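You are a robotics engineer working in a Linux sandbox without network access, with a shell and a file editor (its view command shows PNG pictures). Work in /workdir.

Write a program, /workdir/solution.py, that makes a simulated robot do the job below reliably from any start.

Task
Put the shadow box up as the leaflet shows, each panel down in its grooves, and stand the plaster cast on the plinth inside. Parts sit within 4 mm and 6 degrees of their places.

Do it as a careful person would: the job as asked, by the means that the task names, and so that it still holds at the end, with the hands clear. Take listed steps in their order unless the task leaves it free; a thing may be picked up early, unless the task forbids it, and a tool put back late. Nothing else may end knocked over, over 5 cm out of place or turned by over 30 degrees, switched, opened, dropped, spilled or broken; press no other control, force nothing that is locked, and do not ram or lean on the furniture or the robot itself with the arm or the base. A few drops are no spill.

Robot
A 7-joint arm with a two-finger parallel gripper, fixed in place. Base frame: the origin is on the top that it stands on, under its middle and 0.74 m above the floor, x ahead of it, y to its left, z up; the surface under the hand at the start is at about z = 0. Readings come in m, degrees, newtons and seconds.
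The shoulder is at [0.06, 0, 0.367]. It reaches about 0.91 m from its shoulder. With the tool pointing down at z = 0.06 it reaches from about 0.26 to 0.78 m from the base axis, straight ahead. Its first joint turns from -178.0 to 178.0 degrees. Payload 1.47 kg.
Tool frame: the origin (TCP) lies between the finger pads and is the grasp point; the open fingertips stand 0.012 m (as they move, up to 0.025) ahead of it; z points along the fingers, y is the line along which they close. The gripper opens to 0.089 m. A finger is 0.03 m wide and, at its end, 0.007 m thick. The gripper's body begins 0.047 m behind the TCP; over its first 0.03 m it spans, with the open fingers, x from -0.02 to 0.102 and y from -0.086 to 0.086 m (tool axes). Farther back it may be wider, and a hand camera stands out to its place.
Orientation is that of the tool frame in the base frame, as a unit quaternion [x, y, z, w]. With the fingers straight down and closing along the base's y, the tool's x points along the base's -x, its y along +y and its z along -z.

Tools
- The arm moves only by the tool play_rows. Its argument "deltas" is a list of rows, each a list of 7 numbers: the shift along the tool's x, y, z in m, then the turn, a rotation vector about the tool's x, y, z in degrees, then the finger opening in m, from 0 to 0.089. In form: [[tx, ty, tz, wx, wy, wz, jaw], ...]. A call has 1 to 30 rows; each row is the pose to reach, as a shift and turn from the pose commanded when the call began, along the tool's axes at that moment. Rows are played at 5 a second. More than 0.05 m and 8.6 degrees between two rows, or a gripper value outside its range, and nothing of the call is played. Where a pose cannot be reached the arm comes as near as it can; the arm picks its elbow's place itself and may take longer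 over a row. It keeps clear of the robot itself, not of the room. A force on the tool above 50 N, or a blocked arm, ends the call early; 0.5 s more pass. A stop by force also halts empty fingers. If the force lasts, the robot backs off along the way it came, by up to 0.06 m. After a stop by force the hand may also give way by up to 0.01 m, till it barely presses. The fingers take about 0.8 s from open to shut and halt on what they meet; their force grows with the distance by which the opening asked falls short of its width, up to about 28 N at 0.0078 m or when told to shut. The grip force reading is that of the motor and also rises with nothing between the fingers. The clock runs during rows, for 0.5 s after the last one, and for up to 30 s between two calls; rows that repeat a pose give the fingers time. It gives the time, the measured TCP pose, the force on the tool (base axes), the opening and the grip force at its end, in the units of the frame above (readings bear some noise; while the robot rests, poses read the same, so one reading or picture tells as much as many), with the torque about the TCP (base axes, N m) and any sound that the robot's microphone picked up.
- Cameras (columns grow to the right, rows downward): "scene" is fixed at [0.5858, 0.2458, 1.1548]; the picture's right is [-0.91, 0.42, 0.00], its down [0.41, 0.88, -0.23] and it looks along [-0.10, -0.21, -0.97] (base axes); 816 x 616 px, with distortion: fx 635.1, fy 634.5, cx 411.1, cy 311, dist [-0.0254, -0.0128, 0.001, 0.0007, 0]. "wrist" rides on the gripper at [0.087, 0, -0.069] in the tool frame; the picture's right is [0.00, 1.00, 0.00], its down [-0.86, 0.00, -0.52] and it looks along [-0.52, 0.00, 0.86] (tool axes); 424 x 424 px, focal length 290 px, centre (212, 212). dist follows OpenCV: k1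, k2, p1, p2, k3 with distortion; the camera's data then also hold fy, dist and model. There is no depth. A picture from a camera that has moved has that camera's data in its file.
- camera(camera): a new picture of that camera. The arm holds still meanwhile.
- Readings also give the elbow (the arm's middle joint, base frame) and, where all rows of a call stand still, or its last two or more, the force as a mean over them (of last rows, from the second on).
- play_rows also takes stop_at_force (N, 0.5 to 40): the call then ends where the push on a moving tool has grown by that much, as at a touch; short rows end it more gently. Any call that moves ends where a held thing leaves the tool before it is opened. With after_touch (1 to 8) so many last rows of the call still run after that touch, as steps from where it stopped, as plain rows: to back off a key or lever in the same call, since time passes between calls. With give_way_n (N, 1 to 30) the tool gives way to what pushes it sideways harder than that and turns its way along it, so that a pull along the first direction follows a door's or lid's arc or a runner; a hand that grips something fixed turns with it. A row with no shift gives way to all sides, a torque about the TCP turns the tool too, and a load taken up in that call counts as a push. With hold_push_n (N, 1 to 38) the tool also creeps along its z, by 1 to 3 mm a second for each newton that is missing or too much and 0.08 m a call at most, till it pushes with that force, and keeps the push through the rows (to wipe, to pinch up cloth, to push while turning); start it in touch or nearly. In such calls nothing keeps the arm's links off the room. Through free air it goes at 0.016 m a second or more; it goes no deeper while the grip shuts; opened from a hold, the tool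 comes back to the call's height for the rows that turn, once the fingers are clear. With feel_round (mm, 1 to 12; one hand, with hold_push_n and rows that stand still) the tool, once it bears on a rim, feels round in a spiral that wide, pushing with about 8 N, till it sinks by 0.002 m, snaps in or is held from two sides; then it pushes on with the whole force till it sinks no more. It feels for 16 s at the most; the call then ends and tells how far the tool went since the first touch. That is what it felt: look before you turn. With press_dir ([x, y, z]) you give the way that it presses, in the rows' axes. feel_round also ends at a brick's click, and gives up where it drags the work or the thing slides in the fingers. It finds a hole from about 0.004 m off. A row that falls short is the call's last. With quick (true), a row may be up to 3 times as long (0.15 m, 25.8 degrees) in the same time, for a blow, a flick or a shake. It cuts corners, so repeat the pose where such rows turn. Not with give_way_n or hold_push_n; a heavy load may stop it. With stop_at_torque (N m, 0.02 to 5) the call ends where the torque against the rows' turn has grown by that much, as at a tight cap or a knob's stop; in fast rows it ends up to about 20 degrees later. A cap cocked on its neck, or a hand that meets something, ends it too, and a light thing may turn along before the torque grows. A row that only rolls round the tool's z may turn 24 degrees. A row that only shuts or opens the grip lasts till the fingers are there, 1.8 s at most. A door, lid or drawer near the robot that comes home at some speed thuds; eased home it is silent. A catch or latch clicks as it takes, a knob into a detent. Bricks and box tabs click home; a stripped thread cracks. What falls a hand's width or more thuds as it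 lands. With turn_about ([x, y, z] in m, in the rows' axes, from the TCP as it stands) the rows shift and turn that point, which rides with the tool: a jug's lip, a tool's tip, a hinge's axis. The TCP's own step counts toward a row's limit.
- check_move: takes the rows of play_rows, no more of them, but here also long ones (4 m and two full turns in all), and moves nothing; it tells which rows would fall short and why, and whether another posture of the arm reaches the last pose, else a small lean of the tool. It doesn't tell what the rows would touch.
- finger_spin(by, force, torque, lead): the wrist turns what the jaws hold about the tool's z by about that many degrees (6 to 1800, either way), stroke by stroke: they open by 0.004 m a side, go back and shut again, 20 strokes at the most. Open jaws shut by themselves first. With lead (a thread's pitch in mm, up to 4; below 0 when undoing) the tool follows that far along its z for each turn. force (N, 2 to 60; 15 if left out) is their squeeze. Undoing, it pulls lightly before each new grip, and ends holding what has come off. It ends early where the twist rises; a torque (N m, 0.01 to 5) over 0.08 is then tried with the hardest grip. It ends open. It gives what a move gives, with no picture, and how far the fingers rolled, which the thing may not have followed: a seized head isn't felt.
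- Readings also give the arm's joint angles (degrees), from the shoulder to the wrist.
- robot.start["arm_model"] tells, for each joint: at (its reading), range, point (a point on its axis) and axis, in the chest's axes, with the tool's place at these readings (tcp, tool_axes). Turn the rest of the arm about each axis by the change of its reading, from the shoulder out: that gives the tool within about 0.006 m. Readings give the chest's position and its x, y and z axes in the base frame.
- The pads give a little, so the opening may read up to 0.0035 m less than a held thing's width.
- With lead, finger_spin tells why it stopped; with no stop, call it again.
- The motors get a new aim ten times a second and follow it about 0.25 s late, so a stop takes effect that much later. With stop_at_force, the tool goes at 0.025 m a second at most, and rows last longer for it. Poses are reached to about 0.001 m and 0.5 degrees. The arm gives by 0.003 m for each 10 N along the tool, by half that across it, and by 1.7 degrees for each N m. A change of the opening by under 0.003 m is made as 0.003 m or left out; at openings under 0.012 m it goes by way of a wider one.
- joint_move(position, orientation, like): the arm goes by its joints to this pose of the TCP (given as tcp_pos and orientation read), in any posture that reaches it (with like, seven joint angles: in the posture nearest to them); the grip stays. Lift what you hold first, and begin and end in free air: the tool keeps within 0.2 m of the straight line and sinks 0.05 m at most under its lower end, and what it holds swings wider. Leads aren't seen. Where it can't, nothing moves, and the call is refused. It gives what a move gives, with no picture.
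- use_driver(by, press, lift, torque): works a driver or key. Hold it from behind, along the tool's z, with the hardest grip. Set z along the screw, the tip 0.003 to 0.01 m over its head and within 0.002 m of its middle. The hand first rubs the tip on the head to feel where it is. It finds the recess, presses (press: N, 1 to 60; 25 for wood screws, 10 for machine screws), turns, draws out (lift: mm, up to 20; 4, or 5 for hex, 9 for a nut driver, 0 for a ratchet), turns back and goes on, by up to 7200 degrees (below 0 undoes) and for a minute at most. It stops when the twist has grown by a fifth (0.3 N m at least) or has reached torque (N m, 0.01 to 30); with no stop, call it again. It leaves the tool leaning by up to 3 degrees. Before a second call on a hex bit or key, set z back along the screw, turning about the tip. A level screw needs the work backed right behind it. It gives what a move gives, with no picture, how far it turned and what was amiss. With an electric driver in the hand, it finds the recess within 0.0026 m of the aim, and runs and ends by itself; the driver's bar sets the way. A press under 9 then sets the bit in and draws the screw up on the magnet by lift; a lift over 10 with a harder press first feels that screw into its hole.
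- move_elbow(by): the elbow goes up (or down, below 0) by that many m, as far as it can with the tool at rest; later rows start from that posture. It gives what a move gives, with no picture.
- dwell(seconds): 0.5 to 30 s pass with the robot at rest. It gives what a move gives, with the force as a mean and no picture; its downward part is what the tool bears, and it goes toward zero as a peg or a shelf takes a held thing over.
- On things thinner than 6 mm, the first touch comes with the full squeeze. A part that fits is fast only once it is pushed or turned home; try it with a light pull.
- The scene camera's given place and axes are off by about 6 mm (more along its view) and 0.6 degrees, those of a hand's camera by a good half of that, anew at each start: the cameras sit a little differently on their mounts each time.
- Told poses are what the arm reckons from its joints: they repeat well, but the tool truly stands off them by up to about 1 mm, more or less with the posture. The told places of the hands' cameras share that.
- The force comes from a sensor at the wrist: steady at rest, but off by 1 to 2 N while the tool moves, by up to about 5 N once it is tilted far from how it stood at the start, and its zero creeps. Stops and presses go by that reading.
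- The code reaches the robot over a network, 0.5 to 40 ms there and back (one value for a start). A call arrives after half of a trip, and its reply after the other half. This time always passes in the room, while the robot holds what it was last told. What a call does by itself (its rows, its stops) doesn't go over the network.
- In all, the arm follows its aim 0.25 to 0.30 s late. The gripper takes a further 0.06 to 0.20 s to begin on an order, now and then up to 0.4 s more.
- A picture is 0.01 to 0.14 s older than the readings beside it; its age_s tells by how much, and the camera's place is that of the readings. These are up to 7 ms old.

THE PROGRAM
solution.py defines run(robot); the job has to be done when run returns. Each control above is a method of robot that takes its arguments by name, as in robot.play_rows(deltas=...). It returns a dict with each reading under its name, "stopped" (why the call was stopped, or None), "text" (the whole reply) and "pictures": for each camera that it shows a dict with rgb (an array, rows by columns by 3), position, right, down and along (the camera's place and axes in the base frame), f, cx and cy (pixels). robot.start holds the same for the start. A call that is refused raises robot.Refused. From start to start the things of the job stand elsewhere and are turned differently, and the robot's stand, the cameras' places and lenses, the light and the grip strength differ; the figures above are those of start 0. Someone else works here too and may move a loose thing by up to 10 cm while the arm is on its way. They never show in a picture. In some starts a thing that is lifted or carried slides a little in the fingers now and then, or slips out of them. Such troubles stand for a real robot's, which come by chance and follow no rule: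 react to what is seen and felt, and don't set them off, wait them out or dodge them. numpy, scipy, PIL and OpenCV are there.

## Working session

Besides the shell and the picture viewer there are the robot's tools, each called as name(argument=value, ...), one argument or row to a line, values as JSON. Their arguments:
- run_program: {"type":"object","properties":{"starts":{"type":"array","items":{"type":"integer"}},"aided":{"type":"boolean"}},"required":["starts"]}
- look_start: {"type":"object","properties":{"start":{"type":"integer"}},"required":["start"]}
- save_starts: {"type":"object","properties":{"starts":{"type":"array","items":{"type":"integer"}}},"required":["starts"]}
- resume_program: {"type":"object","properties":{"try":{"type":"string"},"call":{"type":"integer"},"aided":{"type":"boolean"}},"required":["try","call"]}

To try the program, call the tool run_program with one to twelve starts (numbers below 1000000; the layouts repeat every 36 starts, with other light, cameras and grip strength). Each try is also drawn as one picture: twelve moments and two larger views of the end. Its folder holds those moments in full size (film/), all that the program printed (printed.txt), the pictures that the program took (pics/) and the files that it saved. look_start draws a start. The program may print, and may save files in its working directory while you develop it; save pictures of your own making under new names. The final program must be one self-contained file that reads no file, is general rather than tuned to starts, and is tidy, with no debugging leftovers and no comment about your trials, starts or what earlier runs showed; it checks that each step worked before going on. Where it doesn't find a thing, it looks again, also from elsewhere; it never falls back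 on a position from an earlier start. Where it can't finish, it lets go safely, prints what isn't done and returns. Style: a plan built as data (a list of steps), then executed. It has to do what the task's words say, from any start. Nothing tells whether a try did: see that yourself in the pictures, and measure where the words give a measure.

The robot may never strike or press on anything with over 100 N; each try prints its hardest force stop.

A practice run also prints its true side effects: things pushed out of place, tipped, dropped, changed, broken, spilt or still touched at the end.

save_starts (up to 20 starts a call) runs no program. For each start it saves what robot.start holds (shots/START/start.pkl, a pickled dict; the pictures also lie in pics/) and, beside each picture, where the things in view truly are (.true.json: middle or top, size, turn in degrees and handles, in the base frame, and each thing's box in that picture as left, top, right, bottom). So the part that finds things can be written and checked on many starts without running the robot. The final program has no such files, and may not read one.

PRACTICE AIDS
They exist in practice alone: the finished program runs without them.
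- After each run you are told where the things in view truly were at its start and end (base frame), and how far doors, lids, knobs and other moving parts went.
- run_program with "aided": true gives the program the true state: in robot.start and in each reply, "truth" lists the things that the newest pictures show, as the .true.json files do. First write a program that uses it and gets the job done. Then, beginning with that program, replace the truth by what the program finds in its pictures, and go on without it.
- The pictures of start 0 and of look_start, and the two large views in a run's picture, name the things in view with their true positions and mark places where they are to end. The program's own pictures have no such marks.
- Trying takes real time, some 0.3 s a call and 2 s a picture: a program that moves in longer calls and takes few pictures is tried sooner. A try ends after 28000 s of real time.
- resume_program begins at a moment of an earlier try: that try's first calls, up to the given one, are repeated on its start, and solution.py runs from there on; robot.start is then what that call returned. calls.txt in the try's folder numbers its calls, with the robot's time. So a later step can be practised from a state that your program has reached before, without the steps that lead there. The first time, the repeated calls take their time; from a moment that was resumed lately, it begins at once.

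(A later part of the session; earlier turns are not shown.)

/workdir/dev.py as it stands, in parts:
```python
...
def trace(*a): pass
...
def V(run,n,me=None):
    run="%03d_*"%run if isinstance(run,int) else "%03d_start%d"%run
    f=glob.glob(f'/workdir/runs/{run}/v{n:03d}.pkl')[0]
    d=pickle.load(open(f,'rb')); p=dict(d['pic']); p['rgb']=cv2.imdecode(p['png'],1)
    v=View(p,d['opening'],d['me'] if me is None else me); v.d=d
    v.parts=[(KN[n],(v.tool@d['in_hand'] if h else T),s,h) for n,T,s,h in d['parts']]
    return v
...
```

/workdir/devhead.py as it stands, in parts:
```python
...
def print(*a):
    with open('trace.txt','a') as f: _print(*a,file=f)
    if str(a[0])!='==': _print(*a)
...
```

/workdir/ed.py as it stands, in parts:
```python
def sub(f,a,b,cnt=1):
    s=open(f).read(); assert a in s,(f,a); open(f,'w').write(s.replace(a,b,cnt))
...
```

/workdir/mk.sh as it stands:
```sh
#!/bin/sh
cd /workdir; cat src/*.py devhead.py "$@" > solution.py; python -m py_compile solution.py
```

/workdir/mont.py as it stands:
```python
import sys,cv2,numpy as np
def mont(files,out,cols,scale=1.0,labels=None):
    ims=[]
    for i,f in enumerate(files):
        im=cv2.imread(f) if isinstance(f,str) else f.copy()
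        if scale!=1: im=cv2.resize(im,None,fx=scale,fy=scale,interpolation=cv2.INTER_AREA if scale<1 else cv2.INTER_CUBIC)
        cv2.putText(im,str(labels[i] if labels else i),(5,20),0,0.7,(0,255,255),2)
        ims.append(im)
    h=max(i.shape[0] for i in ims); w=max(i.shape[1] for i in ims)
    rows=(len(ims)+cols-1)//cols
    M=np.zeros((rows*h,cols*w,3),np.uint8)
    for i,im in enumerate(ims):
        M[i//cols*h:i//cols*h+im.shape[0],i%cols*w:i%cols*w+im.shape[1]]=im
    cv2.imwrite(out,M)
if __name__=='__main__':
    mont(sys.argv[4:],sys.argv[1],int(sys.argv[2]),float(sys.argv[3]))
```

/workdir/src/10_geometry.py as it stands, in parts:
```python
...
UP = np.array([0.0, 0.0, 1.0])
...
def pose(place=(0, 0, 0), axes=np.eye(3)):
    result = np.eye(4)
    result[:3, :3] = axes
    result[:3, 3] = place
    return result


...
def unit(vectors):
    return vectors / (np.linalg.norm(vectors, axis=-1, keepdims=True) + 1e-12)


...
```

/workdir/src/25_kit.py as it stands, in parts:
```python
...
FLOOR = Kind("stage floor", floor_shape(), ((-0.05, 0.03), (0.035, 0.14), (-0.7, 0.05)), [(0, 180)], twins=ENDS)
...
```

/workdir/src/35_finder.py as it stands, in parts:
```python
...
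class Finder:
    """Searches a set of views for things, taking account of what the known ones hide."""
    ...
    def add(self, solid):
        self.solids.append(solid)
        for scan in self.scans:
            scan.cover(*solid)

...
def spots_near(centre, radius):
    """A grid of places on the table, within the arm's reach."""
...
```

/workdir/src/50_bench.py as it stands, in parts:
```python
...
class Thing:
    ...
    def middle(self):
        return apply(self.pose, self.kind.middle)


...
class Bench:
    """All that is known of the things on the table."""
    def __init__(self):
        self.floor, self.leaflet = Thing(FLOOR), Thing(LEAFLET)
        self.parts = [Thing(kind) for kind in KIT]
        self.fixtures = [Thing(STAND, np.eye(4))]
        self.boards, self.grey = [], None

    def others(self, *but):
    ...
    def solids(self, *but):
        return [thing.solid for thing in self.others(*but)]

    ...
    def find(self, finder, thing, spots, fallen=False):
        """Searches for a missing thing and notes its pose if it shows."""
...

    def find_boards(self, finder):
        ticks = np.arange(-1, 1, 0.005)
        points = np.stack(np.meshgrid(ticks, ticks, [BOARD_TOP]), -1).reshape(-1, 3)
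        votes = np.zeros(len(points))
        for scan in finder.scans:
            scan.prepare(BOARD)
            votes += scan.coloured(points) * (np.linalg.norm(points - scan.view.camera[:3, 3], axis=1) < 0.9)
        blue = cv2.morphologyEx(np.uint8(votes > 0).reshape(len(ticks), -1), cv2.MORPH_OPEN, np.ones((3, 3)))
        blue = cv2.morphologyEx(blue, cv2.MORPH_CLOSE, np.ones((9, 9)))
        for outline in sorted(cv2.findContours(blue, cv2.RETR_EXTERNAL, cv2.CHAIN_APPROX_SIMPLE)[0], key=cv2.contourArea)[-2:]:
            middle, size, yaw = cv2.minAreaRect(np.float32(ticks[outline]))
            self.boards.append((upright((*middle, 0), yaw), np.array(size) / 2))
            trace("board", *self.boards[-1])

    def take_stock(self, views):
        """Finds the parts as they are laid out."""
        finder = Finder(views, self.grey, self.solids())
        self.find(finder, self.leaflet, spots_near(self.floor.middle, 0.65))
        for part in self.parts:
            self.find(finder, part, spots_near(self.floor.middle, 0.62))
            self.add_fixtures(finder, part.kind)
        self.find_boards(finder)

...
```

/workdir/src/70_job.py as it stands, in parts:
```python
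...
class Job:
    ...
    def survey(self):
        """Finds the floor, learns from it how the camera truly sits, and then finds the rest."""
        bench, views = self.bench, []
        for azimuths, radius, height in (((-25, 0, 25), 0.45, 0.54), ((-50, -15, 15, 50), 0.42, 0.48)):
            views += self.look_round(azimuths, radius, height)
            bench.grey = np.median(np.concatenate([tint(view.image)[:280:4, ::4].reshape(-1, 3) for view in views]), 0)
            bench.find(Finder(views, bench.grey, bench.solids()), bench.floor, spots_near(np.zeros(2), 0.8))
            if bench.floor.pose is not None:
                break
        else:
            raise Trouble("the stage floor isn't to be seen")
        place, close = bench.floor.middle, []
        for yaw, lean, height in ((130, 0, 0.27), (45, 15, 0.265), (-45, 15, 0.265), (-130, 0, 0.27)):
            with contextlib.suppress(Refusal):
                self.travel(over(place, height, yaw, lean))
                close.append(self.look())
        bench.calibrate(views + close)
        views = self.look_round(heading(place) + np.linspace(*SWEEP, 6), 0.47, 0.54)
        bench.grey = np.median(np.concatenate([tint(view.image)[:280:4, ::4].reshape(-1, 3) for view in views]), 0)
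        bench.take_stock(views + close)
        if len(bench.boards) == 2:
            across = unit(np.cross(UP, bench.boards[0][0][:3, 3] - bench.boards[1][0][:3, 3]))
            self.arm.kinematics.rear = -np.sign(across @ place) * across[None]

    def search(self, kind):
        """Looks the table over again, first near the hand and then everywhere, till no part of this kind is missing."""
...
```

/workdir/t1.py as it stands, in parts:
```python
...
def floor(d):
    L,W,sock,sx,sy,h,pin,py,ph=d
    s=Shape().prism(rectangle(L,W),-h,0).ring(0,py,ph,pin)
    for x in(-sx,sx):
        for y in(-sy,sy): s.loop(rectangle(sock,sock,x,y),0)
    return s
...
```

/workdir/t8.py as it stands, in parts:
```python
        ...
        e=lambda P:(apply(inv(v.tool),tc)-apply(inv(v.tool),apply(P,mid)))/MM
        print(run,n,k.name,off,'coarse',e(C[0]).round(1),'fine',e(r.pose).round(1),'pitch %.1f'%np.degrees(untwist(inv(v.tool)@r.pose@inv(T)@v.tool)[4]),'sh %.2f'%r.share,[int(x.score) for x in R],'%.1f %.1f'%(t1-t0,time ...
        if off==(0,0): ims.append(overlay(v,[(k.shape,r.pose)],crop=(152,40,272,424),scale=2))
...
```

```bash
cd /workdir && cat ed.py && grep -n "rear" src/*.py && python - <<'E'
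from ed import *
sub(B,'''        self.boards, self.grey = [], None
''','''        self.boards, self.grey, self.rear = [], None, None
''')
sub(B,'''    def find_boards(self, finder):
        ticks''','''    def find_boards(self, finder):
        """Finds the two blue boards, and from them the way to the rear of the table, where the robot stands."""
        ticks''')
sub(B,'''        for outline in sorted(cv2.findContours(''','''        self.boards, self.rear = [], -unit(self.floor.middle * [1, 1, 0])
        for outline in sorted(cv2.findContours(''')
sub(B,'''            trace("board", *self.boards[-1])
''','''            trace("board", *self.boards[-1])
        if len(self.boards) == 2:
            across = unit(np.cross(UP, self.boards[0][0][:3, 3] - self.boards[1][0][:3, 3]))
            self.rear = np.sign(across @ self.rear) * across
''')
sub(B,'''        """Finds the parts as they are laid out."""
        finder = Finder(views, self.grey, self.solids())
        self.find(finder, self.leaflet, spots_near(self.floor.middle, 0.65))
''','''        """Finds the parts as they are laid out, and the leaflet behind them."""
        finder, spots = Finder(views, self.grey, self.solids()), spots_near(self.floor.middle, 0.65)
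        self.find_boards(finder)
        self.find(finder, self.leaflet, spots[(spots - self.floor.middle[:2]) @ self.rear[:2] > 0.15])
''')
sub(J,'''        if len(bench.boards) == 2:
            across = unit(np.cross(UP, bench.boards[0][0][:3, 3] - bench.boards[1][0][:3, 3]))
            self.arm.kinematics.rear = -np.sign(across @ place) * across[None]
''','''        self.arm.kinematics.rear = bench.rear[None]
''')
E
cat src/40_arm.py
```

```text
def sub(f,a,b,cnt=1):
    s=open(f).read(); assert a in s,(f,a); open(f,'w').write(s.replace(a,b,cnt))
def between(f,a,b,new):
    s=open(f).read(); i=s.index(a); j=s.index(b,i) if b else len(s); open(f,'w').write(s[:i]+new+s[j:])
G,S,K,W,F,A,B,J=['src/'+n+'.py' for n in ('10_geometry','20_shapes','25_kit','30_views','35_finder','40_arm','50_bench','70_job')]; P='src/60_planner.py'
src/40_arm.py:16:    """Picks postures with the elbow up and the joints clear of their limits; rear holds the ways in which the wall may lie."""
src/40_arm.py:21:        self.rear = unit(np.array([[-1, -1, 0], [-1, 0, 0], [-1, 1, 0]]))
src/40_arm.py:37:    def forearm(self, joints):
src/40_arm.py:38:        """Points along the middle of the forearm, from the wrist to the elbow."""
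src/40_arm.py:59:        return (self.rear @ self.forward(joints)[1][3]).max()
src/40_arm.py:73:        Close to the base the wrist may have to be flipped, so that the hand hangs in under the forearm."""
src/60_planner.py:80:        forearm = self.arm.kinematics.forearm(postures[-1])
src/60_planner.py:81:        if min(forearm[:, 2].min(), cdist(forearm, obstacles[np.hypot(*obstacles[:, :2].T) > 0.13]).min()) < 0.075:
src/70_job.py:148:            self.arm.kinematics.rear = -np.sign(across @ place) * across[None]
# ---------------------------------------------------------------- the arm

EASY = 5.0
ELBOW_ROOM = 0.145


class Trouble(Exception):
    """A step didn't work out."""


class Refusal(Trouble):
    """The robot wouldn't make a move."""


class Kinematics:
    """Picks postures with the elbow up and the joints clear of their limits; rear holds the ways in which the wall may lie."""

    def __init__(self, start):
        model = start["arm_model"]
        chest = pose(start["chest position"], np.transpose(start["chest axes"]))
        self.rear = unit(np.array([[-1, -1, 0], [-1, 0, 0], [-1, 1, 0]]))
        self.at = np.radians(model["at"])
        self.limits = np.radians(model["range"]) + np.radians([4, -4])
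        self.points = apply(chest, model["point"])
        self.axes = unit(np.array(model["axis"]) @ chest[:3, :3].T)
        self.tool = chest @ pose(model["tcp"], Rotation.from_matrix(np.transpose(model["tool_axes"])).as_matrix())

    def forward(self, joints):
        """The tool's pose, and a point and the direction of each joint's axis."""
        rotation, offset, points, axes = np.eye(3), np.zeros(3), np.empty((7, 3)), np.empty((7, 3))
        for i, angle in enumerate(joints - self.at):
            points[i], axes[i] = rotation @ self.points[i] + offset, rotation @ self.axes[i]
            rotation = rotation @ cv2.Rodrigues(self.axes[i] * angle)[0]
            offset = points[i] - rotation @ self.points[i]
        return pose(offset, rotation) @ self.tool, points, axes

    def forearm(self, joints):
        """Points along the middle of the forearm, from the wrist to the elbow."""
        _, points, axes = self.forward(joints)
        return np.r_[points[4] - np.arange(0, 0.3, 0.04)[:, None] * axes[4], points[3:4]]

    def descend(self, target, joints):
        scale = np.array([1, 1, 1, 0.3, 0.3, 0.3])
        low, high = self.limits.T
        for _ in range(30):
            frame, points, axes = self.forward(joints)
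            miss = scale * np.append(target[:3, 3] - frame[:3, 3], cv2.Rodrigues(target[:3, :3] @ frame[:3, :3].T)[0])
            if miss @ miss < (0.3 * MM) ** 2:
                return joints
            slopes = np.hstack([np.cross(axes, frame[:3, 3] - points), axes]).T * scale[:, None]
            for _ in range(2):
                step = slopes.T @ np.linalg.solve(slopes @ slopes.T + 3e-4 * np.eye(6), miss)
                slopes[:, (step < 0) & (joints <= low) | (step > 0) & (joints >= high)] = 0
            joints = np.clip(joints + step * min(1, 0.5 / (abs(step).max() + 1e-9)), low, high)
        return None

    def backward(self, joints):
        """How far the elbow goes towards the wall."""
        return (self.rear @ self.forward(joints)[1][3]).max()

    def strain(self, joints):
        """Grows with an elbow that is swung or near the wall, a stretched or folded arm
        and a wrist that is straight or near its limits."""
        j, backward = np.degrees(joints), self.backward(joints)
        return (max(0, backward - 0.125) / 0.02 + max(0, backward - ELBOW_ROOM) / 0.002
                + abs(j[2]) / 60 + abs(j[4]) / 120 + 4 * (abs(j[4]) > 120) + max(0, -50 - j[1]) / 10
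                + max(0, 48 - j[3]) / 12 + max(0, 28 - j[3]) + max(0, j[3] - 163) / 5
                + max(0, abs(j[6]) - 150) / 15 + max(0, -75 - j[5]) / 10 + max(0, 17 - abs(j[5])) / 5)

    def plan(self, *targets):
        """The strain and the joint angles of the easiest posture that reaches all these poses in turn.

        Close to the base the wrist may have to be flipped, so that the hand hangs in under the forearm."""
        wrist = targets[0][:3, 3] - 0.25 * targets[0][:3, 2] - self.points[0]
        azimuth = heading(wrist)
        roll = wrap(azimuth - heading(targets[0][:3, 1]) - 90)
        seeds = [(0, [azimuth, 10, 0, 115, 0, 55, np.clip(roll, -160, 160)])]
        seeds += [(0.8, [azimuth - swing, 10, swing, 115, 0, 55, roll if abs(roll) < 120 else 150 * np.sign(swing)])
                  for swing in (35, -35)]
        if min(np.hypot(*target[:2, 3]) for target in targets) < 0.32:
            seeds += [(6, [azimuth + 30 * side, -15, -30 * side, 140, 160 * side, -55, wrap(roll + 195 * side)])
                      for side in (1, -1)]
        best = np.inf, None
        for least, seed in seeds:
            postures = [np.radians(seed)]
            for target in targets:
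                if best[0] > least and postures[-1] is not None:
                    postures.append(self.descend(target, postures[-1]))
            if len(postures) > 1 and postures[-1] is not None:
                whirl = np.degrees(np.ptp([joints[4] for joints in postures[1:]]))
                strain = max(map(self.strain, postures[1:])) + max(0, whirl - 15) / 12
                best = min(best, (strain, postures[1:]), key=lambda way: way[0])
        return best

    def posture(self, *targets):
        postures = self.plan(*targets)[1]
        if postures is None:
            raise Trouble("a pose is out of reach")
        return np.degrees(postures[0])


class Arm:
    """Moves the robot and keeps its latest readings."""

    def __init__(self, robot):
        self.robot = robot
        self.state = robot.start
        self.kinematics = Kinematics(robot.start)
        self.jaw = min(robot.start["opening"], 0.089)
        self.mount_error = np.eye(4)
        self.bias = np.zeros(3)
        self.aim = self.tool

    @property
    def tool(self):
        """The tool's pose, reckoned like the places of the camera."""
        return pose(self.state["tcp_pos"] + self.bias, Rotation.from_quat(self.state["orientation"]).as_matrix())

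    @property
    def opening(self):
        return self.state["opening"]

    def look(self):
        view = View(self.robot.camera(camera="wrist")["pictures"]["wrist"], self.opening, self.mount_error)
        change = view.tool[:3, 3] - self.tool[:3, 3]
        self.bias, self.aim = self.bias + change, pose(change) @ self.aim
        return view

    @property
    def joints(self):
        return np.array(self.state["joint angles"])

    def command(self, control, **arguments):
        try:
            self.state = control(**arguments)
        except self.robot.Refused as refusal:
            raise Refusal(f"a move was refused ({refusal})") from None

    def reach(self, target, joints):
        """Goes to a pose by the joints, through free air; gives the reason if it was stopped."""
        self.command(self.robot.joint_move, position=(target[:3, 3] - self.bias).tolist(),
                     orientation=Rotation.from_matrix(target[:3, :3]).as_quat().tolist(), like=joints.tolist())
        self.aim = self.tool if self.state["stopped"] else target
        return self.state["stopped"]

    def stages(self, end):
        """Joint angles in short steps towards quite another posture, with the arm held high and the wrist nearly straight."""
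        start, azimuth = self.joints, heading(self.tool[:3, 3])
        marks, stages = [start], []
        if abs(start[2]) > 70:
            marks += [[start[0], 0, start[2], 105, *start[4:]], [wrap(start[0] + start[2]), 0, 0, 105, *start[4:]]]
        for share, side in ((0, start), (0.5, start), (0.5, end), (1, end)):
            between = np.clip(start + share * (end - start), -166, 166)
            marks.append([azimuth, -20, 0, 130, between[4], 20 * np.sign(side[5]), between[6]])
        for last, mark in zip(marks, marks[1:]):
            stages += list(np.linspace(last, mark, int(abs(np.subtract(mark, last))[:4].max() / 65) + 2)[1:])
        return stages

    def play(self, steps, **options):
        """Plays rows and keeps track of the pose that is commanded after them."""
        rows = [[*step[:3].tolist(), *np.degrees(step[3:]).tolist(), float(self.jaw)] for step in steps]
        self.command(self.robot.play_rows, deltas=rows, **options)
        stopped, last = self.state["stopped"], steps[-1]
        if "hold_push_n" in options:
            self.aim = self.tool
        elif not stopped:
            self.aim = twist(untwist(self.aim @ twist(last)))
            if apart(self.aim, self.tool, 8, 4) > 1:
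                stopped, self.aim = "the arm fell short", self.tool
        elif "on the row's line" in stopped:
            self.aim = self.aim @ twist(last * (apply(inv(self.aim), self.tool[:3, 3]) @ last[:3]) / (last[:3] @ last[:3]))
        else:
            self.aim = self.tool
        return stopped

    def glide(self, target, speed=0.15, **options):
        """Goes straight to a pose; gives the reason if it was stopped."""
        step = untwist(inv(self.aim) @ target)
        rows = int(max(np.linalg.norm(step[:3]) / min(speed / 5, 0.045), np.linalg.norm(step[3:]) / (7 * DEG))) + 1
        if rows > 30:
            return self.glide(self.aim @ twist(step / 2), speed, **options) or self.glide(target, speed, **options)
        return self.play(step * np.linspace(0, 1, rows + 1)[1:, None], **options)

    def line(self, target, *later):
        """Poses along the straight way to a pose, with the hand rolling the way that its last joint allows."""
        start, joints = self.aim, self.kinematics.posture(target, *later)
        allowed = heading(target[:3, 3]) - heading(start[:3, 3]) - joints[6] + self.joints[6]
        roll = allowed + wrap(heading(target[:3, 1]) - heading(start[:3, 1]) - allowed)
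        tip = untwist(turn("z", -roll) @ target @ inv(start))[3:]
        way = target[:3, 3] - start[:3, 3]
        count = int(max(np.linalg.norm(way) / 0.025, np.hypot(roll, np.linalg.norm(tip) / DEG) / 7)) + 1
        return [upright(start[:3, 3] + s * way, s * roll) @ twist(np.r_[0, 0, 0, s * tip]) @ pose(axes=start[:3, :3])
                for s in np.linspace(0, 1, count + 1)]

    def rows(self, poses):
        """Poses in short steps through all of these."""
        rows = []
        for last, target in zip([self.aim, *poses], poses):
            step = untwist(inv(last) @ target)
            count = int(max(np.linalg.norm(step[:3]) / 0.035, np.linalg.norm(step[3:]) / (7.5 * DEG))) + 1
            rows += [last @ twist(step * s) for s in np.linspace(0, 1, count + 1)[1:]]
        return rows

    def can_follow(self, poses):
        """Whether the arm can go through these poses from its posture without straining or whirling a joint."""
        joints = np.radians(self.joints)
        for row in self.rows(poses):
            before, joints = joints, self.kinematics.descend(row, joints)
            if joints is None or abs(joints - before).max() > 17 * DEG or self.kinematics.strain(joints) > EASY:
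                return False
        return True

    def follow(self, poses):
        """Goes through a row of poses; gives the reason if it was stopped."""
        rows = self.rows(poses)
        for first in range(0, len(rows), 23):
            stopped = self.play([untwist(inv(self.aim) @ row) for row in rows[first:first + 23]])
            if stopped:
                return stopped
        return None

    def set_jaw(self, opening):
        self.jaw = float(np.clip(opening, 0, 0.089))
        self.play(np.zeros((2, 6)))
```

```bash
cd /workdir && pkill -f t17.py; export OMP_NUM_THREADS=1 OPENBLAS_NUM_THREADS=1; cat > t20.py <<'E'
from dev import *
import re,time
seen=set()
for f in sorted(glob.glob('runs/06[0-6]*/trace.txt'))[::-1]:
    run=(int(f[5:8]),int(f.split('start')[1].split('/')[0]))
    t=open(f).read(); m=re.search(r'v(\d+) find: leaflet ([\d.]+) \[([^\]]*)\]',t)
    if not m or m[1]!='12' or run[1]%36 in seen: continue
    seen.add(run[1]%36)
    v13=V(run,13); me=v13.d['me']; views=[V(run,n,me) for n in (*range(7,13),*range(3,7))]
    b=Bench(); b.grey=v13.d['grey']; b.floor.pose=[T for k,T,s,h in v13.parts if k is FLOOR][0]
    t0=time.time()
    finder,spots=Finder(views,b.grey,b.solids()),spots_near(b.floor.middle,0.65)
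    b.find_boards(finder); r0=b.rear; t1=time.time()
    b.find(finder,b.leaflet,spots[(spots-b.floor.middle[:2])@b.rear[:2]>0.15])
    old=v13.d['boards']; a=unit(np.cross(UP,old[0][0][:3,3]-old[1][0][:3,3])); 
    print(run,run[1]%36,'rear err %.1f'%np.degrees(np.arccos(min(1,abs(a@r0)))),'old',m[2],m[3][:24],'new',b.leaflet.pose is not None and b.leaflet.pose[:3,3]*1000,'behind %.2f'%((b.leaflet.middle-b.floor.middle)@r0),'%.1f %.1f'%(t1-t0,time.time()-t1),flush=True)
E
timeout 560 python t20.py
```

```text
(66, 410) 14 rear err 0.0 old 1.1918  332.41 -373.99 259.69 2 new [ 331.47 -373.36  261.61] behind 0.31 2.0 2.5
(66, 409) 13 rear err 0.0 old 1.0822  284.64 -359.03 259.76 2 new [ 287.31 -361.64  259.87] behind 0.36 2.0 2.4
(66, 408) 12 rear err 0.0 old 0.8153  -49.49 -462.27 261.88 2 new [ -49.19 -463.61  263.04] behind 0.37 1.9 2.3
(66, 407) 11 rear err 0.0 old 1.0965  291.74 -386.11 260.5 28 new [ 289.48 -382.94  261.56] behind 0.37 1.9 2.4
(66, 406) 10 rear err 0.0 old 0.5439  194.62 -298.45 263.95 2 new [ 192.72 -310.42  258.57] behind 0.34 1.9 1.6
(66, 405) 9 rear err 0.0 old 0.6629  401.93 -490.74 261.06 2 new [ -87.98 -416.65  257.6 ] behind 0.38 2.0 1.8
(65, 404) 8 rear err 0.0 old 0.7402  -79.34 -406.65 263.47 1 new [ -86.41 -418.36  259.76] behind 0.44 2.0 2.4
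(65, 403) 7 rear err 0.0 old 1.0812  -26.58 -459.61 260.7 25 new [ -27.12 -461.24  259.75] behind 0.37 1.9 2.3
(65, 402) 6 rear err 0.0 old 1.0190  -68.06 -456.14 259.74 2 new [ -66.6  -455.89  263.28] behind 0.36 1.8 2.2
(65, 401) 5 rear err 0.0 old 1.0913  -63.03 -499.13 261.44 2 new [ -63.26 -500.58  261.41] behind 0.35 1.8 2.0
(65, 400) 4 rear err 0.0 old 1.2105  -51.42 -473.74 260.23 2 new [ -53.08 -463.09  263.11] behind 0.32 1.7 2.1
(65, 399) 3 rear err 0.2 old 1.0319  -80.28 -436.04 258.49 2 new [ -78.58 -437.77  260.59] behind 0.34 1.7 2.0
(64, 398) 2 rear err 0.0 old 1.0328  281.48 -348.42 260.89 2 new [ 279.49 -348.28  260.27] behind 0.34 1.7 2.1
(64, 397) 1 rear err 0.1 old 1.0882  299.17 -367.07 259.77 2 new [ 301.09 -366.75  261.07] behind 0.33 1.8 2.0
(64, 396) 0 rear err 0.0 old 0.9876  247.2 -362.27 261.39 28 new [ 250.61 -367.81  259.66] behind 0.34 1.7 2.2
(64, 395) 35 rear err 0.0 old 0.8695  -56.96 -387.46 263.3 21 new [ -59.92 -390.39  260.53] behind 0.33 1.8 2.1
(64, 394) 34 rear err 0.1 old 1.2025  333.71 -385.94 262.25 2 new [ 332.94 -385.59  262.88] behind 0.28 1.7 1.9
(64, 393) 33 rear err 0.0 old 1.1465  -23.97 -485.63 261.4 25 new [ -22.52 -483.5   261.08] behind 0.34 1.8 2.1
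(63, 392) 32 rear err 0.0 old 0.8907  -85.65 -394.19 263.81 2 new [ -86.21 -397.05  264.39] behind 0.38 1.7 2.5
(63, 391) 31 rear err 0.0 old 1.4232  -29.31 -474.51 261.11 2 new [ -29.13 -474.06  261.1 ] behind 0.27 1.8 2.1
(63, 390) 30 rear err 0.0 old 0.8988  280.71 -311.69 261.71 2 new [ 280.7  -313.58  260.4 ] behind 0.26 1.8 1.6
(63, 389) 29 rear err 0.0 old 1.0156  -43.77 -449.34 261.18 2 new [ -43.58 -447.68  260.82] behind 0.36 1.7 2.5
(63, 388) 28 rear err 0.1 old 0.9221  -64.73 -381.47 262.13 2 new [ -63.98 -381.16  261.38] behind 0.34 1.7 2.1
(63, 387) 27 rear err 0.0 old 0.9008  -30.92 -408.73 263. 26. new [ -31.68 -403.15  262.03] behind 0.35 1.7 2.2
(61, 386) 26 rear err 0.0 old 1.0004  -55.59 -410.32 258.65 2 new [ -54.41 -412.1   258.67] behind 0.33 1.7 2.1
(61, 385) 25 rear err 0.0 old 1.1792  -35.52 -435.79 259.55 2 new [ -31.86 -431.63  258.37] behind 0.27 1.7 2.1
(61, 384) 24 rear err 0.0 old 0.7044 -122.57 -420.81 260.67 2 new [-122.15 -423.09  261.61] behind 0.31 1.7 1.4
(61, 383) 23 rear err 0.2 old 1.0050  -75.78 -436.39 261.74 2 new [ -75.67 -435.03  261.78] behind 0.40 1.7 2.2
(61, 382) 22 rear err 0.0 old 0.7004  -42.38 -395.12 259.75 2 new [ -42.06 -394.84  260.43] behind 0.32 1.7 1.6
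(61, 381) 21 rear err 0.1 old 0.9413  254.13 -359.72 260.39 2 new [ 253.44 -359.89  259.12] behind 0.37 1.7 2.2
(60, 380) 20 rear err 0.1 old 0.9403  -47.8 -408.98 262.07 23 new [ -50.32 -411.6   260.52] behind 0.35 1.7 2.3
(60, 379) 19 rear err 0.0 old 0.7471  19.53 -365.47 260.34 24 new [  19.77 -363.27  259.82] behind 0.27 1.7 1.7
(60, 378) 18 rear err 0.0 old 1.2568  348.98 -364.01 262.45 2 new [ 349.23 -363.47  263.38] behind 0.30 1.8 2.0
(60, 377) 17 rear err 0.0 old 1.3382  337.72 -381.12 261.31 2 new [ 339.29 -380.85  262.63] behind 0.28 1.7 2.0
(60, 376) 16 rear err 0.0 old 0.6724  -81.87 -381.31 261.89 2 new [ -87.53 -381.52  259.31] behind 0.37 1.7 1.8
(60, 375) 15 rear err 0.0 old 1.1070  -58.95 -392.89 262.65 2 new [ -58.91 -391.88  262.03] behind 0.30 1.7 2.2
```

```bash
cd /workdir && ./mk.sh
```

```text
(no output)
```

run_program(
  starts=[405,411,412,413,414,415],
)

```text
start 405: the program ran to its end; ended at 501 s after 298 calls; force stops 0; side effects: none; picture: runs/067_start405/film.png
truly, at the start (base frame, m): stage floor middle [0.379, -0.108, 0.014], turned 18.0 degrees; corner post middle [0.448, -0.532, 0.099], turned 85.0 degrees; corner post middle [0.319, -0.52, 0.099], turned 85.0 degrees; end post middle [0.384, -0.526, 0.099], turned 85.0 degrees; end post middle [0.254, -0.514, 0.099], turned 85.0 degrees; back panel middle [0.315, 0.258, 0.083], turned 180.0 degrees; side panel middle [0.315, 0.168, 0.083], turned 180.0 degrees; side panel middle [0.315, 0.078, 0.083], turned 180.0 degrees; tie rail middle [0.32, -0.466, 0.011], turned -3.0 degrees; tie rail middle [0.36, -0.405, 0.011], turned 175.0 degrees; roof shade middle [0.347, -0.328, 0.017], turned 175.0 degrees; turning plinth middle [0.504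, 0.166, 0.017], turned 67.0 degrees; plaster cast middle [0.489, 0.287, 0.052], turned -148.0 degrees; parts board middle [0.355, 0.17, 0.014], turned 90.0 degrees
truly, at the end (base frame, m): stage floor middle [0.38, -0.108, 0.014], turned 18.0 degrees; corner post middle [0.461, -0.005, 0.096], turned -72.0 degrees; corner post middle [0.252, -0.074, 0.096], turned 19.0 degrees; end post middle [0.298, -0.211, 0.096], turned -162.0 degrees; end post middle [0.506, -0.142, 0.096], turned -162.0 degrees; side panel middle [0.275, -0.143, 0.093], turned 108.0 degrees; side panel middle [0.483, -0.073, 0.093], turned -72.0 degrees; tie rail middle [0.483, -0.073, 0.173], turned -72.0 degrees; tie rail middle [0.274, -0.142, 0.173], turned -72.0 degrees; roof shade middle [0.362, -0.055, 0.181], turned 19.0 degrees; turning plinth middle [0.383, -0.119, 0.029], turned 149.0 degrees; plaster cast middle [0.382, -0.12, 0.08], turned -68.0 degrees; parts board middle [0.355, 0.17, 0.014], turned 90.0 degrees

start 411: the program ran to its end; ended at 599 s after 359 calls; force stops 0; side effects: none; picture: runs/067_start411/film.png
truly, at the start (base frame, m): stage floor middle [0.315, -0.252, 0.014], turned -170.0 degrees; corner post middle [0.477, -0.635, 0.099], turned 91.0 degrees; corner post middle [0.347, -0.636, 0.099], turned 91.0 degrees; end post middle [0.412, -0.636, 0.099], turned 91.0 degrees; end post middle [0.282, -0.637, 0.099], turned 91.0 degrees; back panel middle [0.317, 0.163, 0.083], turned -176.0 degrees; side panel middle [0.324, 0.073, 0.083], turned -176.0 degrees; side panel middle [0.331, -0.016, 0.083], turned -176.0 degrees; tie rail middle [0.19, -0.584, 0.009], turned 96.0 degrees; tie rail middle [0.336, -0.525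, 0.011], turned -170.0 degrees; roof shade middle [0.355, -0.442, 0.017], turned -179.0 degrees; turning plinth middle [0.497, 0.025, 0.017], turned -32.0 degrees; plaster cast middle [0.503, 0.195, 0.052], turned -46.0 degrees; parts board middle [0.364, 0.079, 0.014], turned 94.0 degrees
truly, at the end (base frame, m): stage floor middle [0.315, -0.252, 0.014], turned -170.0 degrees; corner post middle [0.22, -0.342, 0.096], turned 99.0 degrees; corner post middle [0.436, -0.303, 0.096], turned -170.0 degrees; end post middle [0.194, -0.2, 0.096], turned 10.0 degrees; end post middle [0.411, -0.161, 0.096], turned 10.0 degrees; side panel middle [0.423, -0.232, 0.093], turned 100.0 degrees; side panel middle [0.207, -0.272, 0.093], turned 100.0 degrees; tie rail middle [0.207, -0.272, 0.173], turned 100.0 degrees; tie rail middle [0.424, -0.232, 0.173], turned 100.0 degrees; roof shade middle [0.325, -0.307, 0.181], turned -170.0 degrees; turning plinth middle [0.313, -0.24, 0.029], turned 64.0 degrees; plaster cast middle [0.313, -0.239, 0.08], turned 54.0 degrees; leaflet middle [-0.003, -0.391, 0.133], turned 91.0 degrees; parts board middle [0.356, -0.532, 0.011], turned 91.0 degrees
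red panel: the red panel slipped out of the fingers
white panel: the white panel isn't where it was
left tie rail: the tie rail slipped out of the fingers

start 412: the program ran to its end; ended at 550 s after 325 calls; force stops 0; side effects: none; picture: runs/067_start412/film.png
truly, at the start (base frame, m): stage floor middle [0.357, -0.14, 0.014], turned 1.0 degrees; corner post middle [0.5, -0.54, 0.099], turned 99.0 degrees; corner post middle [0.371, -0.561, 0.099], turned 99.0 degrees; end post middle [0.435, -0.55, 0.099], turned 99.0 degrees; end post middle [0.307, -0.572, 0.099], turned 99.0 degrees; back panel middle [0.318, 0.239, 0.083], turned -176.0 degrees; side panel middle [0.323, 0.149, 0.083], turned -176.0 degrees; side panel middle [0.329, 0.06, 0.083], turned -176.0 degrees; tie rail middle [0.391, -0.495, 0.011], turned -171.0 degrees; tie rail middle [0.386, -0.426, 0.011], turned -176.0 degrees; roof shade middle [0.35, -0.368, 0.017], turned -171.0 degrees; turning plinth middle [0.495, 0.271, 0.017], turned 27.0 degrees; plaster cast middle [0.444, 0.139, 0.052], turned 93.0 degrees; parts board middle [0.363, 0.154, 0.014], turned 94.0 degrees
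truly, at the end (base frame, m): stage floor middle [0.357, -0.14, 0.014], turned 1.0 degrees; corner post middle [0.466, -0.066, 0.096], turned -88.0 degrees; corner post middle [0.246, -0.071, 0.096], turned 2.0 degrees; end post middle [0.249, -0.215, 0.096], turned -179.0 degrees; end post middle [0.469, -0.21, 0.096], turned -179.0 degrees; back panel middle [0.357, -0.068, 0.093], turned -179.0 degrees; side panel middle [0.248, -0.143, 0.093], turned 91.0 degrees; side panel middle [0.467, -0.138, 0.093], turned -89.0 degrees; tie rail middle [0.247, -0.143, 0.173], turned -89.0 degrees; tie rail middle [0.467, -0.137, 0.173], turned 91.0 degrees; roof shade middle [0.356, -0.085, 0.181], turned 1.0 degrees; turning plinth middle [0.357, -0.153, 0.029], turned 148.0 degrees; plaster cast middle [0.357, -0.153, 0.08], turned 145.0 degrees; parts board middle [0.364, 0.149, 0.014], turned 93.0 degrees
plaster cast: the cast has been moved
plaster cast: the cast has been moved

start 413: the program ran to its end; ended at 598 s after 375 calls; force stops 0; side effects: none; picture: runs/067_start413/film.png
truly, at the start (base frame, m): stage floor middle [0.416, 0.06, 0.014], turned 40.0 degrees; corner post middle [0.79, -0.121, 0.099], turned 135.0 degrees; corner post middle [0.698, -0.213, 0.099], turned 135.0 degrees; end post middle [0.744, -0.167, 0.099], turned 135.0 degrees; end post middle [0.652, -0.259, 0.099], turned 135.0 degrees; back panel middle [0.138, 0.348, 0.083], turned -140.0 degrees; side panel middle [0.196, 0.279, 0.083], turned -140.0 degrees; side panel middle [0.254, 0.21, 0.083], turned -140.0 degrees; tie rail middle [0.731, -0.123, 0.011], turned 44.0 degrees; tie rail middle [0.572, -0.296, 0.011], turned -31.0 degrees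; roof shade middle [0.568, -0.069, 0.017], turned -135.0 degrees; turning plinth middle [0.347, 0.364, 0.017], turned 48.0 degrees; plaster cast middle [0.139, 0.514, 0.023], turned 32.0 degrees; parts board middle [0.225, 0.306, 0.014], turned 130.0 degrees
truly, at the end (base frame, m): stage floor middle [0.416, 0.06, 0.014], turned 40.0 degrees; corner post middle [0.455, 0.186, 0.096], turned -50.0 degrees; corner post middle [0.285, 0.046, 0.096], turned 40.0 degrees; end post middle [0.546, 0.074, 0.096], turned -141.0 degrees; end post middle [0.377, -0.065, 0.096], turned -141.0 degrees; back panel middle [0.37, 0.116, 0.093], turned -140.0 degrees; side panel middle [0.331, -0.01, 0.093], turned 130.0 degrees; side panel middle [0.501, 0.13, 0.093], turned -51.0 degrees; tie rail middle [0.5, 0.13, 0.173], turned 129.0 degrees; tie rail middle [0.332, -0.01, 0.173], turned -50.0 degrees; roof shade middle [0.381, 0.103, 0.181], turned 40.0 degrees; turning plinth middle [0.424, 0.05, 0.029], turned -33.0 degrees; plaster cast middle [0.425, 0.05, 0.08], turned 54.0 degrees; parts board middle [0.225, 0.306, 0.014], turned 130.0 degrees

start 414: the program ran to its end; ended at 502 s after 301 calls; force stops 0; side effects: none; picture: runs/067_start414/film.png
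truly, at the start (base frame, m): stage floor middle [0.423, 0.098, 0.014], turned 159.0 degrees; corner post middle [0.815, -0.123, 0.099], turned 133.0 degrees; corner post middle [0.72, -0.211, 0.099], turned 133.0 degrees; end post middle [0.767, -0.167, 0.099], turned 133.0 degrees; end post middle [0.672, -0.255, 0.099], turned 133.0 degrees; back panel middle [0.118, 0.365, 0.083], turned -140.0 degrees; side panel middle [0.176, 0.296, 0.083], turned -140.0 degrees; side panel middle [0.234, 0.227, 0.083], turned -140.0 degrees; tie rail middle [0.613, -0.288, 0.011], turned -41.0 degrees; tie rail middle [0.69, -0.127, 0.011], turned 10.0 degrees; roof shade middle [0.595, -0.062, 0.017], turned -137.0 degrees; turning plinth middle [0.291, 0.379, 0.017], turned 178.0 degrees; plaster cast middle [0.229, 0.463, 0.052], turned 110.0 degrees; leaflet middle [0.383, -0.32, 0.133], turned 138.0 degrees; parts board middle [0.656, -0.128, 0.011], turned 133.0 degrees
truly, at the end (base frame, m): stage floor middle [0.423, 0.098, 0.014], turned 159.0 degrees; corner post middle [0.294, 0.071, 0.096], turned 69.0 degrees; corner post middle [0.499, -0.009, 0.096], turned 159.0 degrees; end post middle [0.346, 0.205, 0.096], turned -22.0 degrees; end post middle [0.552, 0.126, 0.096], turned -21.0 degrees; back panel middle [0.397, 0.03, 0.093], turned 159.0 degrees; side panel middle [0.525, 0.059, 0.093], turned 68.0 degrees; side panel middle [0.32, 0.139, 0.093], turned -112.0 degrees; tie rail middle [0.32, 0.139, 0.173], turned 69.0 degrees; tie rail middle [0.526, 0.058, 0.173], turned -112.0 degrees; roof shade middle [0.403, 0.046, 0.181], turned 159.0 degrees; turning plinth middle [0.427, 0.109, 0.029], turned -29.0 degrees; plaster cast middle [0.427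, 0.11, 0.08], turned -43.0 degrees; leaflet middle [0.383, -0.32, 0.133], turned 138.0 degrees; parts board middle [0.656, -0.128, 0.011], turned 133.0 degrees

start 415: the program ran to its end; ended at 497 s after 299 calls; force stops 0; side effects: none; picture: runs/067_start415/film.png
truly, at the start (base frame, m): stage floor middle [0.36, -0.109, 0.014], turned -3.0 degrees; corner post middle [0.496, -0.549, 0.099], turned 87.0 degrees; corner post middle [0.366, -0.542, 0.099], turned 87.0 degrees; end post middle [0.431, -0.546, 0.099], turned 87.0 degrees; end post middle [0.302, -0.539, 0.099], turned 87.0 degrees; back panel middle [0.325, 0.266, 0.083], turned 178.0 degrees; side panel middle [0.322, 0.176, 0.083], turned 178.0 degrees; side panel middle [0.319, 0.086, 0.083], turned 178.0 degrees; tie rail middle [0.362, -0.497, 0.011], turned -177.0 degrees; tie rail middle [0.367, -0.43, 0.011], turned -9.0 degrees; roof shade middle [0.386, -0.349, 0.017], turned 177.0 degrees; turning plinth middle [0.488, 0.298, 0.017], turned -73.0 degrees; plaster cast middle [0.453, 0.133, 0.052], turned 132.0 degrees; parts board middle [0.362, 0.177, 0.014], turned 88.0 degrees
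truly, at the end (base frame, m): stage floor middle [0.36, -0.109, 0.014], turned -3.0 degrees; corner post middle [0.474, -0.043, 0.096], turned -93.0 degrees; corner post middle [0.254, -0.031, 0.096], turned -3.0 degrees; end post middle [0.246, -0.175, 0.096], turned 177.0 degrees; end post middle [0.466, -0.187, 0.096], turned 177.0 degrees; side panel middle [0.25, -0.103, 0.093], turned 87.0 degrees; side panel middle [0.469, -0.116, 0.093], turned -94.0 degrees; tie rail middle [0.47, -0.116, 0.173], turned -93.0 degrees; tie rail middle [0.251, -0.103, 0.173], turned 87.0 degrees; roof shade middle [0.364, -0.053, 0.181], turned -3.0 degrees; turning plinth middle [0.36, -0.121, 0.029], turned 178.0 degrees; plaster cast middle [0.36, -0.122, 0.08], turned -80.0 degrees; parts board middle [0.362, 0.177, 0.014], turned 88.0 degrees
```

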